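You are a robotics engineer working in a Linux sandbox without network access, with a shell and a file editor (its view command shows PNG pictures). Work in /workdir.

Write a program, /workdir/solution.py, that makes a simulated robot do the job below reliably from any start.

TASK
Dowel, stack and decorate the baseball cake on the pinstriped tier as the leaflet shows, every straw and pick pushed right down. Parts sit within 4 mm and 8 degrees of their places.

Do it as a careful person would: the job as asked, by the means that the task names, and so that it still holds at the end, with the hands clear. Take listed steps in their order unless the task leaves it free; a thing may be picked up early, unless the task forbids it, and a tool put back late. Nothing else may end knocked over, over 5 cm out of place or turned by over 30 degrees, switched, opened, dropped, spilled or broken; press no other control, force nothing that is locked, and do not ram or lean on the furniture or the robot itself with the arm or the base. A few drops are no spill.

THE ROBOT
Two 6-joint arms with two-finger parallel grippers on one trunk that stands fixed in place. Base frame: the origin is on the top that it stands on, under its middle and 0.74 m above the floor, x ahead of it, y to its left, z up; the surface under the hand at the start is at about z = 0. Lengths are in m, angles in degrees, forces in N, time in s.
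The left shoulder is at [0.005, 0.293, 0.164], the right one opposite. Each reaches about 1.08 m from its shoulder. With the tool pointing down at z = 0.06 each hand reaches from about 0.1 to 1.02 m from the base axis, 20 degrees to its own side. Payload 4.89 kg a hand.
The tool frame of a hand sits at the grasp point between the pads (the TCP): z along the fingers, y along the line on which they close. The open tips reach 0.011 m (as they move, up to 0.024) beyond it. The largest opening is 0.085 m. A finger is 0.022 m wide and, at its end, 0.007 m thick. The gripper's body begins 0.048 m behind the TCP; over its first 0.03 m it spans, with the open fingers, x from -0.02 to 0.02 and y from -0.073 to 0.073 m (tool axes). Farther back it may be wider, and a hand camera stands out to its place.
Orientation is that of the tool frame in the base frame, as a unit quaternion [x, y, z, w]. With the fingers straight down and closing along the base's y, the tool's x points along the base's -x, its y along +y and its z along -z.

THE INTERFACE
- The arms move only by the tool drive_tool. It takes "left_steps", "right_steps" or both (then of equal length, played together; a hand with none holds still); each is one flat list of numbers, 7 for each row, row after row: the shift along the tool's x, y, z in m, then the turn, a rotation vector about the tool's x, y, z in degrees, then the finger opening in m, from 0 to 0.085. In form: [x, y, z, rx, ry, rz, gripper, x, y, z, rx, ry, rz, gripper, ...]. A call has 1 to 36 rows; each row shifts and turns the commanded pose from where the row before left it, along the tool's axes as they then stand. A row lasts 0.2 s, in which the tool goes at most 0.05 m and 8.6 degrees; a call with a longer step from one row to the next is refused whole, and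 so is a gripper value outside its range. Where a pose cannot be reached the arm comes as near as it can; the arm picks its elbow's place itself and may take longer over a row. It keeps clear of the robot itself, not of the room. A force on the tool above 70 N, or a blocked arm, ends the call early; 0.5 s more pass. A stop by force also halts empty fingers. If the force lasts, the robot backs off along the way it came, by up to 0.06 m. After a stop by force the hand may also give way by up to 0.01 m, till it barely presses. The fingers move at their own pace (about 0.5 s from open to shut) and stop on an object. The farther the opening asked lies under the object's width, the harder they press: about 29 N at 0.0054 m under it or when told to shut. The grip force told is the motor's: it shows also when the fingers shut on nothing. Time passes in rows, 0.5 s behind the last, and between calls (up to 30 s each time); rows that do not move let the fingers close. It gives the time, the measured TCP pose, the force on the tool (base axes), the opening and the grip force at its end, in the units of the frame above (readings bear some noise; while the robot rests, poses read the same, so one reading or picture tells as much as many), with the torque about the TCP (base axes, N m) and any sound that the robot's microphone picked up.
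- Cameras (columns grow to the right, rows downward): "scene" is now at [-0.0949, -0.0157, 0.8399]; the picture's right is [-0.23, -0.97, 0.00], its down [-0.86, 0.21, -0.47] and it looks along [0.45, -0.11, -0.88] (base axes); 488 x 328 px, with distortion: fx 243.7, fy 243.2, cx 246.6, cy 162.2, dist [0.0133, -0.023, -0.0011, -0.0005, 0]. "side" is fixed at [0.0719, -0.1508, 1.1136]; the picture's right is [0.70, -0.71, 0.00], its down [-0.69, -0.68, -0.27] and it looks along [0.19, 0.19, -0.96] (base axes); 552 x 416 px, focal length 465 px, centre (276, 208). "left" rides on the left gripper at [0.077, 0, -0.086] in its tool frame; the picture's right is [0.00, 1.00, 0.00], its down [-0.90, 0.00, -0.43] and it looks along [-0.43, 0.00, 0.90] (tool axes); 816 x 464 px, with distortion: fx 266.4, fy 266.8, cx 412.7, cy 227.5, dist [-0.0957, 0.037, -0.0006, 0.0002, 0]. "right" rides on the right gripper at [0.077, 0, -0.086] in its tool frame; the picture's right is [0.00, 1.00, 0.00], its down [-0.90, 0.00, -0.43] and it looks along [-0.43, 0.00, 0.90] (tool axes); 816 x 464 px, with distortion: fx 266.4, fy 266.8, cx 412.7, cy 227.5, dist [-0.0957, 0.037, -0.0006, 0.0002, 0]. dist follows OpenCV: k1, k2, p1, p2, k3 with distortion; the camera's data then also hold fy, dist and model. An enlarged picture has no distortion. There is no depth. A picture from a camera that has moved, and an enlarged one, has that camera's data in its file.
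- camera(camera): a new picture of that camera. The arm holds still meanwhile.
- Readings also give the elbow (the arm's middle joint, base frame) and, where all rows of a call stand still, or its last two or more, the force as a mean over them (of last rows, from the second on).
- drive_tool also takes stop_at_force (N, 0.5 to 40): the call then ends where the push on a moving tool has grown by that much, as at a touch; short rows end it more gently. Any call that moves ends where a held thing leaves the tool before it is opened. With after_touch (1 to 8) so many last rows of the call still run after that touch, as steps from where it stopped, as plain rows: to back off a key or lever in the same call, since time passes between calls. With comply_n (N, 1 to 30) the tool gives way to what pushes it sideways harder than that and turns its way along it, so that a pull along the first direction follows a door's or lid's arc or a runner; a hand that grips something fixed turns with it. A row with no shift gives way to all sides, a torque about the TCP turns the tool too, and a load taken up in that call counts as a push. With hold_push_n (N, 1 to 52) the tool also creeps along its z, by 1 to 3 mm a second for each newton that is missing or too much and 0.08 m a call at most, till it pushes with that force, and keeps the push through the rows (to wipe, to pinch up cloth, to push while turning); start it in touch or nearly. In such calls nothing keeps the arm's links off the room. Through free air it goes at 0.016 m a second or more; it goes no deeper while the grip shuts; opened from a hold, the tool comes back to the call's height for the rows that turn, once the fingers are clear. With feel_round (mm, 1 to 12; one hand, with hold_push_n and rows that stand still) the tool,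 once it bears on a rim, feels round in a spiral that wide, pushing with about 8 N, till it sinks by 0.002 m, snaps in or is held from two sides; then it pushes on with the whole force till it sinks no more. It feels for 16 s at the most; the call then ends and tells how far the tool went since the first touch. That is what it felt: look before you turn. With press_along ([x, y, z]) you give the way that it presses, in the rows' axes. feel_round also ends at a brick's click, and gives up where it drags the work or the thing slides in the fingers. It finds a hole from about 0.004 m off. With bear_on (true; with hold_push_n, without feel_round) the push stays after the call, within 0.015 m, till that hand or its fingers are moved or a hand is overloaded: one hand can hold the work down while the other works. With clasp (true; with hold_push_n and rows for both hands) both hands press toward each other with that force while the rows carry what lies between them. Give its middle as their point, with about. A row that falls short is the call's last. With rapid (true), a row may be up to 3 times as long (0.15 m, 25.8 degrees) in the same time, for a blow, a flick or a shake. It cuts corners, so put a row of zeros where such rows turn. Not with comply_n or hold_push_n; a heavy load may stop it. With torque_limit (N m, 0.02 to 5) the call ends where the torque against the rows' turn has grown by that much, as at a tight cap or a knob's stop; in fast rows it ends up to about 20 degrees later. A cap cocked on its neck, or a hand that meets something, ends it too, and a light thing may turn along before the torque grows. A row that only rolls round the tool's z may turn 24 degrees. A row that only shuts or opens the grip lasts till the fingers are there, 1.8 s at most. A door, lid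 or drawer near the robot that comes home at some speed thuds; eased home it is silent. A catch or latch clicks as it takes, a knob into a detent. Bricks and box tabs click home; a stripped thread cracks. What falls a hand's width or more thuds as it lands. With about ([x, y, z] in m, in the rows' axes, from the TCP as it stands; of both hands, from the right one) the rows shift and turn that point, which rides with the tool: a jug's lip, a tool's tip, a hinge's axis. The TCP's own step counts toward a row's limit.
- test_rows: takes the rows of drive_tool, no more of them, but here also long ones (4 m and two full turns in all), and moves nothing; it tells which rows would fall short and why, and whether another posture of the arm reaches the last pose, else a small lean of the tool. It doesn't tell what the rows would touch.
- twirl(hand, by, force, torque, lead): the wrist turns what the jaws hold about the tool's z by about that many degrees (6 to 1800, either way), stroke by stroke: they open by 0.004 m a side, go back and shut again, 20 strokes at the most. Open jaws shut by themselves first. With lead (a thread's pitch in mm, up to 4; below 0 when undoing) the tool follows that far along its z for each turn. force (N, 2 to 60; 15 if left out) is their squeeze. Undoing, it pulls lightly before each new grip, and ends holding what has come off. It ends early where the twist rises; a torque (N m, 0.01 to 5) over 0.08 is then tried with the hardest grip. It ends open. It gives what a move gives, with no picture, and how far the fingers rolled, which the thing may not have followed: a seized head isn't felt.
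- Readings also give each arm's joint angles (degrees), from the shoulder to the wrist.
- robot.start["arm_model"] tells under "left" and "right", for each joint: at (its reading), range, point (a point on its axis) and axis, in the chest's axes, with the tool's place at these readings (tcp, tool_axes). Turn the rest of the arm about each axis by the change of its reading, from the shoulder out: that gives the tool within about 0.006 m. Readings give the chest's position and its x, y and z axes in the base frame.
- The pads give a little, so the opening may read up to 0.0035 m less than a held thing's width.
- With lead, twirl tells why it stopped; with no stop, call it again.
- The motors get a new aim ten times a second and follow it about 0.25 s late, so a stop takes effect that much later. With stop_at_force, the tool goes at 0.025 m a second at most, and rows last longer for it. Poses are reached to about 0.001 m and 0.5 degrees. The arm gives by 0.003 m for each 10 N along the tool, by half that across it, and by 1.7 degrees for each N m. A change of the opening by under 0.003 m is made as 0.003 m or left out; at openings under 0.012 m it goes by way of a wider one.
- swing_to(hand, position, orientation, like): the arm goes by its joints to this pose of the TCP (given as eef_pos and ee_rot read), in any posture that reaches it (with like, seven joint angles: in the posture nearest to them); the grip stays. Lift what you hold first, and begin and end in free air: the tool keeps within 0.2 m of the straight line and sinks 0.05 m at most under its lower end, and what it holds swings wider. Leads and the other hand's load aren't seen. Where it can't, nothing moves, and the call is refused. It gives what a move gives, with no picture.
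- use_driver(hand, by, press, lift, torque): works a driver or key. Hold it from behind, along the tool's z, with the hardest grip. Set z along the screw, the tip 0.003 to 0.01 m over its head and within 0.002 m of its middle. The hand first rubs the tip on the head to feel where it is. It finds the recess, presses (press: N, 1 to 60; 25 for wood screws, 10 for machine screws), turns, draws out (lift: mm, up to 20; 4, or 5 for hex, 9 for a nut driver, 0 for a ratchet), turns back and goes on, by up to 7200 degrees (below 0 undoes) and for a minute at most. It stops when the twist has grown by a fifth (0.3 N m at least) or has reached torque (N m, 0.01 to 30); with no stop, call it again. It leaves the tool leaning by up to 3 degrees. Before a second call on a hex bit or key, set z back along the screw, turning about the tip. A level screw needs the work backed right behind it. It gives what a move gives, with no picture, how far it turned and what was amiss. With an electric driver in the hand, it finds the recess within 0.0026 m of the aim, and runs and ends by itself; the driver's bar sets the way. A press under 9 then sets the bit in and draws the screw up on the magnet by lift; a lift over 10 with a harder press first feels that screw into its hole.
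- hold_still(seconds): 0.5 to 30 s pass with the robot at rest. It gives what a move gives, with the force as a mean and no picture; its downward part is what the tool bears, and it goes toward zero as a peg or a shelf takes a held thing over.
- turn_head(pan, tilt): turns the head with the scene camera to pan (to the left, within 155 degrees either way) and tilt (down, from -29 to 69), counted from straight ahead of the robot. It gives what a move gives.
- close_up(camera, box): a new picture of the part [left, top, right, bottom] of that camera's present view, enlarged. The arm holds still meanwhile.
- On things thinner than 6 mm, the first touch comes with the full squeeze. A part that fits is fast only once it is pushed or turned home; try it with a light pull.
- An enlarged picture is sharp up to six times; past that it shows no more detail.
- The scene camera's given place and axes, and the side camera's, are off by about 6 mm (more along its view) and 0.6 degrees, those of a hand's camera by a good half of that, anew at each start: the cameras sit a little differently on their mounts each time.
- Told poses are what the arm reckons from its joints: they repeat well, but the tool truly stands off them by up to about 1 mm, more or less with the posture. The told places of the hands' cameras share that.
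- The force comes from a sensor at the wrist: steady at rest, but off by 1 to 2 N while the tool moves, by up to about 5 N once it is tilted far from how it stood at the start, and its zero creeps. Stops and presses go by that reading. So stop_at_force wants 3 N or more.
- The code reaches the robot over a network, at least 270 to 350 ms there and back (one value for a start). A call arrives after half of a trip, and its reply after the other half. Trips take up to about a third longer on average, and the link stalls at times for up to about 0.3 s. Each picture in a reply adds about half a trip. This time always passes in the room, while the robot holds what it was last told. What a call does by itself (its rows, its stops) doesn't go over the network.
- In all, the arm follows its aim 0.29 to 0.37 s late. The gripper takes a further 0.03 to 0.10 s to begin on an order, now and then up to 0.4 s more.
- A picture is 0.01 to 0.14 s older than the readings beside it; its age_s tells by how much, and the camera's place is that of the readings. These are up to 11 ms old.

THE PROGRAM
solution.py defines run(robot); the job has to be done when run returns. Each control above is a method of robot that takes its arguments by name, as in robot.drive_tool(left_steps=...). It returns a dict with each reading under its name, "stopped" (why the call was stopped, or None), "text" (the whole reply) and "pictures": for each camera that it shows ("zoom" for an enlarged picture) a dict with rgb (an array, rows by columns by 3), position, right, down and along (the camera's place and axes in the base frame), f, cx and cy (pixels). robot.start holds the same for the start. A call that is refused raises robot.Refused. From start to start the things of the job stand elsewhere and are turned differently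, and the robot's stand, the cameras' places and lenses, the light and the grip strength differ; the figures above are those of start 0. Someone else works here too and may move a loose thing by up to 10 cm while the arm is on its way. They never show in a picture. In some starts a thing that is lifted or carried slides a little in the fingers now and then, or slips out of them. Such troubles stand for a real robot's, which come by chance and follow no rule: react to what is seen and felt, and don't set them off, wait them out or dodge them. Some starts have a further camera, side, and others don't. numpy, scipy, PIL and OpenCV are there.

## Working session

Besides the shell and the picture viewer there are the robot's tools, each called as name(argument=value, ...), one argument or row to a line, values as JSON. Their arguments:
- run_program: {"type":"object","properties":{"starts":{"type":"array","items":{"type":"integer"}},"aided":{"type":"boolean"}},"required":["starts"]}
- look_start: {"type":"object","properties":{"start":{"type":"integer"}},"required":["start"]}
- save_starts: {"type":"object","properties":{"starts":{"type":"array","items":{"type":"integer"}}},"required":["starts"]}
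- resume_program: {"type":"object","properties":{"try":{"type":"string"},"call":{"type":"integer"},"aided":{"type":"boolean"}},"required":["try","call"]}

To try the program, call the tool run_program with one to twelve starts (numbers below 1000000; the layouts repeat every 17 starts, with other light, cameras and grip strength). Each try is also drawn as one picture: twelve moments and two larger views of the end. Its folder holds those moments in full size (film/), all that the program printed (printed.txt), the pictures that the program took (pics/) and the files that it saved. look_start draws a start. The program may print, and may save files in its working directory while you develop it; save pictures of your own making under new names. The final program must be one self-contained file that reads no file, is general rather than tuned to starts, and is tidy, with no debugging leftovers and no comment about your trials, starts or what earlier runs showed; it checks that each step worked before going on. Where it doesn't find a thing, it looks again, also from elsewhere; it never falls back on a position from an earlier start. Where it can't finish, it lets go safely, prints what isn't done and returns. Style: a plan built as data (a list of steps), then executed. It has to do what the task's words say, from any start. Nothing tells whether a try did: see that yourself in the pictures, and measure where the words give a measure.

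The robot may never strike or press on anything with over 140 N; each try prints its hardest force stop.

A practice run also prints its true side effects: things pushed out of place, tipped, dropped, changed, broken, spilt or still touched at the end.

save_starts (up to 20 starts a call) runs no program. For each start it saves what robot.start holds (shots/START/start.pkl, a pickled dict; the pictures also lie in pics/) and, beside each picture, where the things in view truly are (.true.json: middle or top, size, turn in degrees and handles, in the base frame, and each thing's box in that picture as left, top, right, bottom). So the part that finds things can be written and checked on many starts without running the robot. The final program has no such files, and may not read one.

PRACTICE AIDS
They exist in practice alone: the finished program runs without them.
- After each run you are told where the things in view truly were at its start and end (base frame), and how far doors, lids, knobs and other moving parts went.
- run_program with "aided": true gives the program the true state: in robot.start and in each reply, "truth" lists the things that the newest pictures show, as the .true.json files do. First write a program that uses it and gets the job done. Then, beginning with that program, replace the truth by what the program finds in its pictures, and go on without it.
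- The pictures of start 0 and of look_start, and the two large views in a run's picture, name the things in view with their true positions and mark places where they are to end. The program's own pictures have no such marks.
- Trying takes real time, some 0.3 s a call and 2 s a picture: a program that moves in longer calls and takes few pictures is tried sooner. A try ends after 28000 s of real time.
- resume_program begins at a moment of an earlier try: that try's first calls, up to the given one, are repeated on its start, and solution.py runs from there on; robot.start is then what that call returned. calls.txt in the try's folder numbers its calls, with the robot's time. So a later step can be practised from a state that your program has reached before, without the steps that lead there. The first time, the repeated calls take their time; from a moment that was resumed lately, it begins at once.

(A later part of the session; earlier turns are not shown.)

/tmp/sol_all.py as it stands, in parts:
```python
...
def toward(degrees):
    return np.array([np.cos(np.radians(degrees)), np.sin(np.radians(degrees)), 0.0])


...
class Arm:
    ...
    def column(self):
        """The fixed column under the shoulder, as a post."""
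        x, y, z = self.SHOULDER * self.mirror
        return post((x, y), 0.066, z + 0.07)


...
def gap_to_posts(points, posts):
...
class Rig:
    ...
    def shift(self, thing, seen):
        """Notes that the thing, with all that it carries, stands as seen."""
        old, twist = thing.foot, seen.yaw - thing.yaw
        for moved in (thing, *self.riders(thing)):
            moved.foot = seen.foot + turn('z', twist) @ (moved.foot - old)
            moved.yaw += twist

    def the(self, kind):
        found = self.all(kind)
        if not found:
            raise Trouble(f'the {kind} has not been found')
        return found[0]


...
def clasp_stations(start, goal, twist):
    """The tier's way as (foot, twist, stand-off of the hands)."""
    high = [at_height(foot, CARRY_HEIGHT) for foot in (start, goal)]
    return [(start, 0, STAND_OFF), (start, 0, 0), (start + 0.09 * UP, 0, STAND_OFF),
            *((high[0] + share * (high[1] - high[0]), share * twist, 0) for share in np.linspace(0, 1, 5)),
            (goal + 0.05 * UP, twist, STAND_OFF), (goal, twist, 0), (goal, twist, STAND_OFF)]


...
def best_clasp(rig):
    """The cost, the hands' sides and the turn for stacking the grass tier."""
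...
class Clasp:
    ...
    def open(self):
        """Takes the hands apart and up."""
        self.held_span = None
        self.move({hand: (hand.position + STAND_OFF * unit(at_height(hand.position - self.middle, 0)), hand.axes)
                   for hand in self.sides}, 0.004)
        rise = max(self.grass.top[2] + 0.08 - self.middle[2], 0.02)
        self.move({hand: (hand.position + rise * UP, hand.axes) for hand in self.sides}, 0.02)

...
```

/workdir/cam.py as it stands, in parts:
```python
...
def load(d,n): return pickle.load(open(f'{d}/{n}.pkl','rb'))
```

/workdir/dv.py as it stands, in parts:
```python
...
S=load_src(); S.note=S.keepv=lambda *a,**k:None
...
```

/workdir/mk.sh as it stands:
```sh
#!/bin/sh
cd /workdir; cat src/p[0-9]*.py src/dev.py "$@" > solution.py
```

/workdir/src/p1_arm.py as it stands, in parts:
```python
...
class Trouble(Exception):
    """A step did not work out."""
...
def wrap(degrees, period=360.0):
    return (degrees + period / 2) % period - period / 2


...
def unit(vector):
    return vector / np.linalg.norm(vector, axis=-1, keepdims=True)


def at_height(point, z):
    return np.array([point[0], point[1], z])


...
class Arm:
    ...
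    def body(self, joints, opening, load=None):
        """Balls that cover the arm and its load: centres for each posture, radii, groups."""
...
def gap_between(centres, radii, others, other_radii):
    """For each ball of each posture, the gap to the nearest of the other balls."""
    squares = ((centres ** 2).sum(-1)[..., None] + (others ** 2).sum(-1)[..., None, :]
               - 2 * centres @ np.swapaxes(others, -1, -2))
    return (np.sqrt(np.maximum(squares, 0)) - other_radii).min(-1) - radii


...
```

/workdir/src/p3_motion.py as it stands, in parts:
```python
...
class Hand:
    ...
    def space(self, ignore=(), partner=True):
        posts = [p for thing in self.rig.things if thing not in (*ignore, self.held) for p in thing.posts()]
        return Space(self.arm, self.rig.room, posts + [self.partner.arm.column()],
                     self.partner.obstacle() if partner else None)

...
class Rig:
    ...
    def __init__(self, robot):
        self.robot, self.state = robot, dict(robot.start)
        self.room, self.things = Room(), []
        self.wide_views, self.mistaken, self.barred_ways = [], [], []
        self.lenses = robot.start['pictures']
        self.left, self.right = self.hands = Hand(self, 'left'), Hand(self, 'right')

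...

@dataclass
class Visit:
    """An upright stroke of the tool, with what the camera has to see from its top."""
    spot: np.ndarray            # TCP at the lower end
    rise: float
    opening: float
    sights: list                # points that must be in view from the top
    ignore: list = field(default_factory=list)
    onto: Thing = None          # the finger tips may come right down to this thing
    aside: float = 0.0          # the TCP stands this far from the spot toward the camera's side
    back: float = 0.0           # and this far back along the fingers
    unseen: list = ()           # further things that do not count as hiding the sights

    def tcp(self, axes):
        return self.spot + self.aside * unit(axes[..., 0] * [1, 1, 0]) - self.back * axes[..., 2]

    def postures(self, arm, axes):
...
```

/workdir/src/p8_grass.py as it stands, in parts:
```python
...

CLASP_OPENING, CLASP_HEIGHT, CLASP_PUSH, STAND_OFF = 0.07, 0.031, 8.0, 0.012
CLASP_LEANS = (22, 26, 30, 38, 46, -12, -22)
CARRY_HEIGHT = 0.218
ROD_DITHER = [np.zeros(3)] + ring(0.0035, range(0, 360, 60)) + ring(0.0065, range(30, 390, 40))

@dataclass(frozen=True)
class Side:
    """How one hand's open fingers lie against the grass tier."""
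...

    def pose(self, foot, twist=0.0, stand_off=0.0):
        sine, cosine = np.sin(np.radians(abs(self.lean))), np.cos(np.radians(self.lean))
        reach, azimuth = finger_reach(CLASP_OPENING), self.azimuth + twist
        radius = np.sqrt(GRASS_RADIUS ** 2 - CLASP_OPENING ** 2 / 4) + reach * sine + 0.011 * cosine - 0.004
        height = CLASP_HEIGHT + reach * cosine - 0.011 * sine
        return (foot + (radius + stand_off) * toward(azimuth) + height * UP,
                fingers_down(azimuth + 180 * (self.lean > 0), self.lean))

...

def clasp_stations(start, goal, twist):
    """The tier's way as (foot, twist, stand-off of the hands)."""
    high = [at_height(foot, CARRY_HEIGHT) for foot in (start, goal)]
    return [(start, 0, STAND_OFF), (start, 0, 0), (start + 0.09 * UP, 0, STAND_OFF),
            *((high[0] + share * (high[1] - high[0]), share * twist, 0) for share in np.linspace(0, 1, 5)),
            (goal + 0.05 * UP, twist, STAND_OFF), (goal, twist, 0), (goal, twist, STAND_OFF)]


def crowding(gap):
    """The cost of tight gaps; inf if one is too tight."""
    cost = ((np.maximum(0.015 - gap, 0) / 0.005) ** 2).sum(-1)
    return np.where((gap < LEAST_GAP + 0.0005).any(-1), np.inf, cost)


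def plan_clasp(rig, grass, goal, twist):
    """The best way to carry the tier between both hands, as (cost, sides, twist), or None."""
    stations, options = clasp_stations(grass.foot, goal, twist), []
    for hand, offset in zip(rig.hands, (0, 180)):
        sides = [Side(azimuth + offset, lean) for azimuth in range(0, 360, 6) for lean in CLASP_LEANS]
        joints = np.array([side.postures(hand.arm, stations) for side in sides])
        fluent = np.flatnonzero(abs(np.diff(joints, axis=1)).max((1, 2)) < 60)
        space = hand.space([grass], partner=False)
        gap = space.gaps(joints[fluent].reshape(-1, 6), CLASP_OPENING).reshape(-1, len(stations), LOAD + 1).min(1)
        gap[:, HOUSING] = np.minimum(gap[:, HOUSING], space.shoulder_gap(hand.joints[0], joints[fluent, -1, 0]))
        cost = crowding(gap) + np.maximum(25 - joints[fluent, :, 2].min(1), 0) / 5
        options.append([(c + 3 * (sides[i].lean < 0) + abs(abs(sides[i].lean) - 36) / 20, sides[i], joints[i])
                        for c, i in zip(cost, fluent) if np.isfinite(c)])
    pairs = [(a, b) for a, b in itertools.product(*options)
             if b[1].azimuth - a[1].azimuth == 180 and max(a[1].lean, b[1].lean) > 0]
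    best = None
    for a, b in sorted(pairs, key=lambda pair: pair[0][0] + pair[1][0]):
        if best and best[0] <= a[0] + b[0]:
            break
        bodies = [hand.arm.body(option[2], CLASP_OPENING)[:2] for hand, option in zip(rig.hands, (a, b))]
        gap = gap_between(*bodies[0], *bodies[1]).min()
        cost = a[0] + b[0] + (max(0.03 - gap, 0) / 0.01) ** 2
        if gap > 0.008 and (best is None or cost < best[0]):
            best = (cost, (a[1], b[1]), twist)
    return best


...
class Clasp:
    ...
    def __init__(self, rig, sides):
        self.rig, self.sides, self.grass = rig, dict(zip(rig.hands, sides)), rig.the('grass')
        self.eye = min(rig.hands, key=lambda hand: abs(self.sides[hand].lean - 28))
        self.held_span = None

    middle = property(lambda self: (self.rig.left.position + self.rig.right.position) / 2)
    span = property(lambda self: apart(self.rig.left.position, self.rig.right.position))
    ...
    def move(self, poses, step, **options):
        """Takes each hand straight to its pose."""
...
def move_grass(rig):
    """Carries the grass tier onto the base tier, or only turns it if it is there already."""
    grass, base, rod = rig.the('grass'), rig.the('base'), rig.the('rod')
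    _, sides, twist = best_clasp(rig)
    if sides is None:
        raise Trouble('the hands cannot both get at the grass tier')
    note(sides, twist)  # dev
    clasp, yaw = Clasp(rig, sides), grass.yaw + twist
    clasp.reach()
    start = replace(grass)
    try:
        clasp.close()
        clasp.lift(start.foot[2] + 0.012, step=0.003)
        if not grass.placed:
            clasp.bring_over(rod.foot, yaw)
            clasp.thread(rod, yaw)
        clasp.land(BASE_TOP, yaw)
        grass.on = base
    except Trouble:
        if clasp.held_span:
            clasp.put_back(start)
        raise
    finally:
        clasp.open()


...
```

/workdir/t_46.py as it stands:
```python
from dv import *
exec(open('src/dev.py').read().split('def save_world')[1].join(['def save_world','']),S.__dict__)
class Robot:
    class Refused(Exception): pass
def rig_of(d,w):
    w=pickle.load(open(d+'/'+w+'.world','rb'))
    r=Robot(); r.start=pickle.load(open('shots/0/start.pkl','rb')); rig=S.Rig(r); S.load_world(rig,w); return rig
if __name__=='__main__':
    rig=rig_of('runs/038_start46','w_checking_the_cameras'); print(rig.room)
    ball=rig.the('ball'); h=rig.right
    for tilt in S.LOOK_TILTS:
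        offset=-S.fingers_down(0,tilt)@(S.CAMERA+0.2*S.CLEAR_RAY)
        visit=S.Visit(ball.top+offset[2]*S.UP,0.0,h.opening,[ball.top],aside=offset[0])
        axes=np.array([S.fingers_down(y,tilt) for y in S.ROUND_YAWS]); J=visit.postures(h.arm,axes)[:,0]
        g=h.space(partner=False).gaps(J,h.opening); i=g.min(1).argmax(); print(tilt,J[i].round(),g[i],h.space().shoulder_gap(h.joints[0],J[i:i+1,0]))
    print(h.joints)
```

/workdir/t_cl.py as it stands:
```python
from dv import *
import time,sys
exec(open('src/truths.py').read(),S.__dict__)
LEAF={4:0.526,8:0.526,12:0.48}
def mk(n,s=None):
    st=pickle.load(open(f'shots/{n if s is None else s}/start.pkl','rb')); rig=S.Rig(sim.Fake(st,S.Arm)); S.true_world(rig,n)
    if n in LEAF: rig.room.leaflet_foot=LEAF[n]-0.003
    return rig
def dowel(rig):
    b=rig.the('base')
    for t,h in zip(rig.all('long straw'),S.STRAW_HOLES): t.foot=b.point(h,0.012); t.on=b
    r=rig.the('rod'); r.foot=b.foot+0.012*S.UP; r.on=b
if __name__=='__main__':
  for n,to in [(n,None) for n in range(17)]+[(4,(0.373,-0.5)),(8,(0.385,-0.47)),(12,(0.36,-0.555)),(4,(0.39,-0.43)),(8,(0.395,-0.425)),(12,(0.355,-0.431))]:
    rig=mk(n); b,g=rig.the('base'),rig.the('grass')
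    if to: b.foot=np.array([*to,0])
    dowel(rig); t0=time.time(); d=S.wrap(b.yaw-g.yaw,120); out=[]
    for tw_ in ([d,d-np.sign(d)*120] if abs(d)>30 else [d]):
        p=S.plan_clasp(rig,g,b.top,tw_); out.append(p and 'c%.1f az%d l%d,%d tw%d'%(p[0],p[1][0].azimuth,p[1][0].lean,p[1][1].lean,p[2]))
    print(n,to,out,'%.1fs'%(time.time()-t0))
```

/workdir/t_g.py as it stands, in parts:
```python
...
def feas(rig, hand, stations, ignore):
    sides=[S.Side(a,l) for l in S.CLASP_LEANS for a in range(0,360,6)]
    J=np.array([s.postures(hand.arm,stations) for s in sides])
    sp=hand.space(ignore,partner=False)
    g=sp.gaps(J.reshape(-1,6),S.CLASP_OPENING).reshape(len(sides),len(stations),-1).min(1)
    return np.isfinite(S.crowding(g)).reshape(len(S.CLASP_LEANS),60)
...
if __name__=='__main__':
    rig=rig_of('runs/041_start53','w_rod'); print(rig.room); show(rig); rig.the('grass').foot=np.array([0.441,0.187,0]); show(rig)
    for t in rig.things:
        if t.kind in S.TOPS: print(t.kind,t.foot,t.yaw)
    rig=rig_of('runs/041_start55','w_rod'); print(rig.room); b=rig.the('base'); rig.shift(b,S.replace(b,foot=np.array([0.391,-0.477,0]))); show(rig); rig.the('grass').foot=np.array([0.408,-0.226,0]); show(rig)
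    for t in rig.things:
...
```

```bash
cd /workdir && cat > t_mc.py <<'E'
from t_cl import *
SLID={4:(0.391,-0.477),8:None,12:(0.36,-0.555)}
def world(n):
    rig=mk(n); b=rig.the('base')
    if SLID.get(n): b.foot=np.array([*SLID[n],0])
    dowel(rig); return rig
def cases(n,k,seed=0):
    rng=np.random.default_rng(n+100*seed); rig=world(n); g=rig.the('grass'); out=[]
    posts=[p for t in rig.things if t is not g for p in t.posts()]+S.MAST+[h.arm.column() for h in rig.hands]
    for _ in range(400):
        p=g.foot+rng.uniform(0.03,0.1)*S.toward(rng.uniform(0,360))
        gap=min(S.gap_to_posts((p+0.005*S.UP)[None],posts)[0],rig.room.leaflet_foot+0.003-p[0],rig.room.neighbour+0.01-p[1])-0.067
        if gap>0.004: out.append((p,rng.uniform(-20,20)))
        if len(out)==k: break
    return out
if __name__=='__main__':
    import multiprocessing as mp
    def job(n):
        rig=world(n); g=rig.the('grass'); y=g.yaw; f=g.foot; r=['%.0f |'%S.best_clasp(rig)[0]]
        for p,t in cases(n,10):
            g.foot,g.yaw=p,y+t; c=S.best_clasp(rig)[0]; r.append('(%+.0f,%+.0f)%.0f'%(*((p-f)[:2]*100),c))
        return r
    with mp.Pool(2) as P:
        for n,r in enumerate(P.map(job,range(17))): print(n,*r)
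E
time OMP_NUM_THREADS=1 python3 t_mc.py
```

```text
0 3 | (+3,+0)5 (-7,-6)2 (-9,-2)10 (-2,-3)1 (-5,+5)1 (+4,+4)7 (-2,+6)5 (-5,-2)1 (-4,+6)5 (+3,-3)8
1 6 | (+1,-5)7 (+2,+6)6 (-2,+8)inf (-3,-3)inf (-3,-1)inf (-2,-3)14 (-0,+7)inf (+2,-3)inf (-2,+9)inf (-1,-3)9
2 6 | (-1,-7)10 (-2,-6)inf (+1,-7)8 (+0,-10)6 (+2,-9)12 (-3,+2)inf (+1,-7)8 (+2,-7)6 (-1,-8)8 (-1,-9)9
3 7 | (+0,+4)inf (-0,-4)4 (+8,-2)4 (-2,-7)8 (+3,-0)4 (+4,-3)4 (+1,-6)3 (-2,-3)11 (-3,-3)4 (-1,-8)4
4 11 | (+1,-6)11 (-2,-7)inf (+1,+5)11 (-1,+7)inf (+1,+6)inf (+1,+4)inf (+2,-5)10 (+1,-3)9 (-1,-3)12 (-2,-3)13
5 4 | (-3,+2)5 (-4,+2)5 (-2,+4)11 (+2,-5)5 (+2,-3)4 (-0,-5)5 (-3,-4)6 (+2,-5)5 (+2,-5)5 (-1,-4)5
6 4 | (+2,-3)6 (-4,-4)9 (-4,+0)15 (-2,+5)inf (+2,-3)7 (+1,-5)7 (-1,-3)4 (-1,+4)10 (-4,-2)inf (-1,-3)4
7 7 | (+1,-3)10 (-2,+6)10 (-5,+2)15 (-3,-3)7 (-3,-0)8 (-2,-4)5 (-4,-1)8 (-3,+5)8 (+0,+6)inf (-2,-4)5
8 8 | (+1,-5)14 (+2,+4)inf (+1,+3)12 (-0,-7)inf (+2,+4)inf (+2,-3)11 (+2,-4)15 (-1,-3)15 (+1,-6)10 (+2,-5)inf
9 3 | (+1,-7)5 (-6,+1)1 (+1,-3)4 (-2,+3)1 (+2,-6)6 (+2,+2)6 (+1,+4)8 (+1,-7)5 (+2,+5)inf (+0,-4)4
10 1 | (+5,+7)10 (-1,-4)4 (+6,-2)11 (+5,+6)8 (+3,-4)5 (-1,+5)1 (+0,+4)2 (-1,+7)1 (+0,+4)1 (-4,+7)5
11 5 | (-4,+0)9 (+2,+3)6 (+2,+3)5 (-3,-6)4 (+1,-4)5 (+3,-6)9 (-5,-3)13 (-4,+1)8 (+3,-2)5 (-2,-4)4
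12 inf | (+2,+4)inf (-2,-4)inf (-3,-1)inf (-4,+2)inf (+2,+4)inf (-6,-8)inf (+1,+6)inf (+1,-8)inf (+0,-4)inf (-6,+4)inf
13 3 | (+2,-5)4 (-6,-1)7 (+1,-5)4 (-1,-7)4 (-3,-2)3 (+1,+4)inf (-3,-2)3 (-5,-1)5 (-4,-2)4 (-3,+1)5
14 6 | (-6,+7)7 (-2,-3)3 (-6,-0)inf (-5,+1)5 (-5,+8)12 (+2,-4)12 (+2,+4)5 (-3,-4)3 (+0,+3)5 (-5,+1)7
15 1 | (+3,-7)5 (-3,-1)0 (+6,-1)5 (-8,-3)2 (+2,-2)3 (-5,-1)1 (+4,-3)5 (+1,-10)1 (-5,-3)1 (+4,+1)10
16 5 | (-6,+3)4 (-4,-4)1 (+1,-3)6 (-3,+3)2 (-6,+4)4 (+1,-6)5 (-0,-4)4 (-5,+5)5 (-7,+6)7 (-2,+5)4
real	3m17.261s
user	5m48.398s
sys	0m32.009s
```

```bash
cd /workdir && cat > t_mc2.py <<'E'
from t_mc import *
import t_46
BAD=[]
def setup(c):
    n,p,t=c
    if n==53: rig=t_46.rig_of('runs/041_start53','w_rod'); rig.the('grass').foot=np.array([0.441,0.187,0]); return rig
    if n==55:
        rig=t_46.rig_of('runs/041_start55','w_rod'); b=rig.the('base'); rig.shift(b,S.replace(b,foot=np.array([0.391,-0.477,0]))); rig.the('grass').foot=np.array([0.408,-0.226,0]); return rig
    rig=world(n); g=rig.the('grass'); g.foot=p; g.yaw+=t; return rig
def isbad(c): return not np.isfinite(S.best_clasp(setup(c))[0])
if __name__=='__main__':
    import multiprocessing as mp
    C=[(n,p,t) for n in range(17) if n!=12 for p,t in cases(n,10)]
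    with mp.Pool(2) as P: B=P.map(isbad,C)
    pickle.dump([(53,0,0),(55,0,0)]+[c for c,b in zip(C,B) if b],open('bad.pkl','wb'))
E
OMP_NUM_THREADS=1 python3 t_mc2.py; cat > t_mc3.py <<'E'
from t_mc2 import *
from t_g import feas
L0=S.CLASP_LEANS
def job(c):
    out=[]
    for leans,so,nb in ((L0+(14,8,-4),0.012,0),(L0,0.006,0),(L0,0.012,0.02),(L0+(14,8,-4),0.006,0),(L0+(14,8,-4),0.006,0.02)):
        rig=setup(c); S.CLASP_LEANS=leans; S.STAND_OFF=so; rig.room.neighbour+=nb
        k,sides,tw=S.best_clasp(rig); out.append('%4.0f %-8s'%(k,'%d/%d'%(sides[0].lean,sides[1].lean) if sides else ''))
    S.CLASP_LEANS=L0; S.STAND_OFF=0.012
    rig=setup(c); g=rig.the('grass'); st=S.clasp_stations(g.foot,g.foot,0)
    F=[feas(rig,h,st[:3],[g]).any(0) for h in rig.hands]
    return '%2d'%c[0],*out,''.join('.LRB'[a+2*b] for a,b in zip(*F))[::2]
if __name__=='__main__':
    import multiprocessing as mp
    with mp.Pool(2) as P:
        for r in P.map(job,pickle.load(open('bad.pkl','rb'))): print(*r)
E
time OMP_NUM_THREADS=1 python3 t_mc3.py
```

```text
53  inf           inf             7 22/-22     14 14/-22      4 8/46     ..............RBBBBBBBBBBBB...
55  inf           inf           inf           inf           inf          BBBBBBBBB...............RBRBBB
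 1  inf           inf             7 -12/30     25 -4/26       3 14/46    ..............RRBBBBBBBBBBBBB.
 1  inf             8 -12/22    inf             8 -12/22      8 -12/22   BBBBBBBBBB................BBBB
 1  inf            11 -12/22    inf            11 -12/22     11 -12/22   BBBBBBBBBB..............BBBBBB
 1   15 14/-22     12 -12/22      5 22/46      10 14/-22      4 14/46    .............BBBBBBBBBBBBBBB..
 1  inf           inf           inf           inf           inf          .....BBBBBBBBBBBBB.....BBB....
 1  inf           inf            10 -12/30    inf             6 8/46     ..............RRBBBBBBBBBBBBB.
 2   13 -22/14     15 -12/22    inf            13 -22/14     13 -22/14   BBBBBBBBBB..............BBBBBB
 2  inf            11 22/-12      6 -12/26     11 22/-12      3 8/46     BB...................BBBBBBBBB
 3    9 30/-4     inf            13 22/-12      9 30/-4       6 -4/38    BB............RRRRBBBBBBBBBBBB
 4  inf            14 22/-12    inf            16 -22/14     13 -22/14   .BBBBBBBBB....B....B.....RRBRB
 4   13 14/-22     14 22/-12     14 -12/38      9 14/-22      9 14/-22   ...............B....BBBBBBBB..
 4   18 14/-22     14 -12/30     11 -12/30     14 -12/30     11 -12/30   .......BB...RBBBBBBBBBBBBB....
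 4  inf           inf           inf            15 14/-22     15 14/-22   ....BBBBBBRRRBBBBBBBBBBBBBB...
 6  inf           inf             7 22/-22     18 -4/26       5 22/-22   .L............RRB..BBBBBBBBBBB
 6    5 38/-4       8 -12/26    inf             5 38/-4       5 38/-4    BBBBBBBBB...........L...BBBBBB
 7    8 8/46       11 -12/22      5 -12/26      6 8/46        3 8/46     .............RRBBBBBBBBBBBB...
 8  inf           inf            10 -12/38    inf             6 14/38    ..............BBBBBBBBBBBB....
 8  inf           inf           inf            17 26/-4      17 26/-4    ...BBBBBBBRB...BB.........RR..
 8  inf            14 -12/22      6 -12/30     14 -4/38       4 14/38    ..............BBBBBBBBBBBB....
 8  inf           inf           inf            15 -4/26      12 -12/22   .....BBBBBRRBBBBBBB.....BB....
 9    3 8/46      inf             7 -12/26      2 8/46        2 8/46     ..............RBBBBBBBBBBBBB..
13  inf           inf             4 22/38      11 -4/38       2 22/38    ..............RBBBBBBBBBBBB...
14    9 30/-4       8 30/22     inf             8 30/22       8 30/22    BBBBBBBBB................BBBBB
real	1m45.360s
user	3m10.425s
sys	0m11.175s
```

```bash
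cd /workdir && python3 - <<'E'
p='src/p8_grass.py'; s=open(p).read()
s=s.replace("""CLASP_OPENING, CLASP_HEIGHT, CLASP_PUSH, STAND_OFF = 0.07, 0.031, 8.0, 0.012
CLASP_LEANS = (22, 26, 30, 38, 46, -12, -22)
""","""CLASP_OPENING, CLASP_HEIGHT, CLASP_PUSH = 0.07, 0.031, 8.0
""")
s=s.replace('''@dataclass(frozen=True)
class Side:''','''@dataclass
class Leeway:
    """What the hands may do to get at the grass tier."""
    leans: tuple
    stand_off: float    # of the fingers from the tier, on their way down and up
    skew: float         # how far from opposite the hands may stand
    beyond: float       # how far they may feel their way down past the bench that is known to be free


EASY_LEANS, STEEP_LEANS = (22, 26, 30, 38, 46, -12, -22), (14, 8, -4)
LEEWAYS = [Leeway(EASY_LEANS, 0.012, 0, 0.0), Leeway(EASY_LEANS, 0.007, 18, 0.01),
           Leeway(EASY_LEANS + STEEP_LEANS, 0.006, 30, 0.02)]


@dataclass(frozen=True)
class Side:''')
s=s.replace('''def clasp_stations(start, goal, twist):''','''def clasp_stations(start, goal, twist, stand_off):''')
a=s.index("    return [(start, 0, STAND_OFF)"); b=s.index("def crowding")
s=s[:a]+s[a:b].replace("STAND_OFF","stand_off")+s[b:]
s=s.replace('''    stations, options = clasp_stations(grass.foot, goal, twist), []
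''','''    leeway = LEEWAYS[rig.tightness]
    stations, options = clasp_stations(grass.foot, goal, twist, leeway.stand_off), []
''')
s=s.replace("for lean in CLASP_LEANS]","for lean in leeway.leans]")
s=s.replace('''        space = hand.space([grass], partner=False)
''','''        space = hand.space([grass], partner=False)
        space.room = replace(rig.room, neighbour=rig.room.neighbour + leeway.beyond)
''')
old=s[s.index("    pairs = [(a, b) for a, b in"):s.index("        if gap > 0.008 and")]
s=s.replace(old,'''    pairs = [(a[0] + b[0] + skew / 4, a, b) for a, b in itertools.product(*options)
             if (skew := abs(wrap(b[1].azimuth - a[1].azimuth - 180))) <= leeway.skew
             and max(a[1].lean, b[1].lean) > 10]
    best = None
    for cost, a, b in sorted(pairs, key=lambda pair: pair[0]):
        if best and best[0] <= cost:
            break
        bodies = [hand.arm.body(option[2], CLASP_OPENING)[:2] for hand, option in zip(rig.hands, (a, b))]
        gap = gap_between(*bodies[0], *bodies[1]).min()
        cost += (max(0.03 - gap, 0) / 0.01) ** 2
''')
s=s.replace('''        self.held_span = None

    middle =''','''        self.held_span, self.stand_off = None, LEEWAYS[rig.tightness].stand_off

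    middle =''')
s=s.replace("STAND_OFF","self.stand_off")
s=s.replace('''        self.move({hand: (hand.position + self.stand_off * unit(at_height(hand.position - self.middle, 0)), hand.axes)
                   for hand in self.sides}, 0.004)''','''        self.move({hand: (hand.position + self.stand_off * unit(at_height(hand.position - self.middle, 0)),
                          hand.axes) for hand in self.sides}, 0.004)''')
s=s.replace('''    if sides is None:
        raise Trouble('the hands cannot both''','''    if sides is None:
        rig.tightness = min(rig.tightness + 1, len(LEEWAYS) - 1)
        raise Trouble('the hands cannot both''')
open(p,'w').write(s)
p='src/p3_motion.py'; s=open(p).read()
s=s.replace("""        self.lenses = robot""","""        self.tightness = 0
        self.lenses = robot""")
open(p,'w').write(s)
E
grep -n "def wrap" -A4 src/p1_arm.py; ./mk.sh; cat > t_mc3.py <<'E'
from t_mc2 import *
def job(c):
    out=[]
    for lv_ in (1,2):
        rig=setup(c); rig.tightness=lv_; t0=time.time()
        k,sides,tw=S.best_clasp(rig); out.append('%4.0f %-22s %.0fs'%(k,'%d/%d az%d sk%d'%(sides[0].lean,sides[1].lean,sides[0].azimuth,S.wrap(sides[1].azimuth-sides[0].azimuth-180)) if sides else '',time.time()-t0))
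    return '%2d'%c[0],*out
if __name__=='__main__':
    import multiprocessing as mp
    with mp.Pool(2) as P:
        for r in P.map(job,pickle.load(open('bad.pkl','rb'))): print(*r)
E
time OMP_NUM_THREADS=1 python3 t_mc3.py
```

```text
26:def wrap(degrees, period=360.0):
27-    return (degrees + period / 2) % period - period / 2
28-
29-
30-def heading(vector):
53    9 -12/26 az90 sk6        1s    4 8/46 az108 sk0         2s
55   12 -12/30 az102 sk12      1s   12 -12/30 az102 sk12      1s
 1    9 -12/26 az144 sk0       1s    3 14/46 az114 sk0        2s
 1    9 -12/22 az180 sk0       1s    8 -12/22 az180 sk0       1s
 1    9 22/38 az108 sk18       1s    8 22/38 az102 sk30       2s
 1    8 22/46 az114 sk0        2s    4 14/46 az114 sk0        2s
 1  inf                        2s   14 46/8 az192 sk12        4s
 1   14 -12/38 az90 sk18       1s    6 8/46 az114 sk0         1s
 2   12 -12/30 az108 sk18      1s   11 -12/30 az102 sk24      3s
 2    8 22/-22 az90 sk6        1s    3 8/46 az114 sk0         2s
 3   15 -12/26 az90 sk18       2s    6 -4/38 az144 sk0        2s
 4   17 22/-12 az114 sk6       2s   12 -22/14 az102 sk12      3s
 4   16 -12/38 az114 sk0       1s    9 14/-22 az0 sk0         2s
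 4   11 -12/30 az108 sk0       1s   11 -12/30 az108 sk0       1s
 4  inf                        2s   15 14/-22 az18 sk6        2s
 6    8 22/-22 az90 sk0        2s    5 22/-22 az90 sk0        3s
 6    9 -12/26 az168 sk0       2s    5 38/-4 az66 sk0         3s
 7    6 -12/26 az96 sk0        1s    3 8/46 az108 sk0         2s
 8   13 -12/38 az90 sk-12      1s    6 14/38 az78 sk0         1s
 8   12 -12/26 az120 sk18      1s   11 -12/26 az120 sk18      2s
 8    9 -12/38 az78 sk0        1s    4 14/38 az72 sk0         1s
 8   16 -12/22 az126 sk-6      1s   12 -12/22 az120 sk0       1s
 9    9 22/38 az90 sk18        1s    2 8/46 az0 sk0           1s
13    6 22/38 az90 sk0         1s    2 22/38 az90 sk0         1s
14    9 30/22 az60 sk0         1s    8 30/22 az60 sk0         2s
real	0m40.459s
user	1m10.844s
sys	0m5.810s
```

```bash
cd /workdir && ./mk.sh && python3 -c "import solution"
```

```text
(no output)
```

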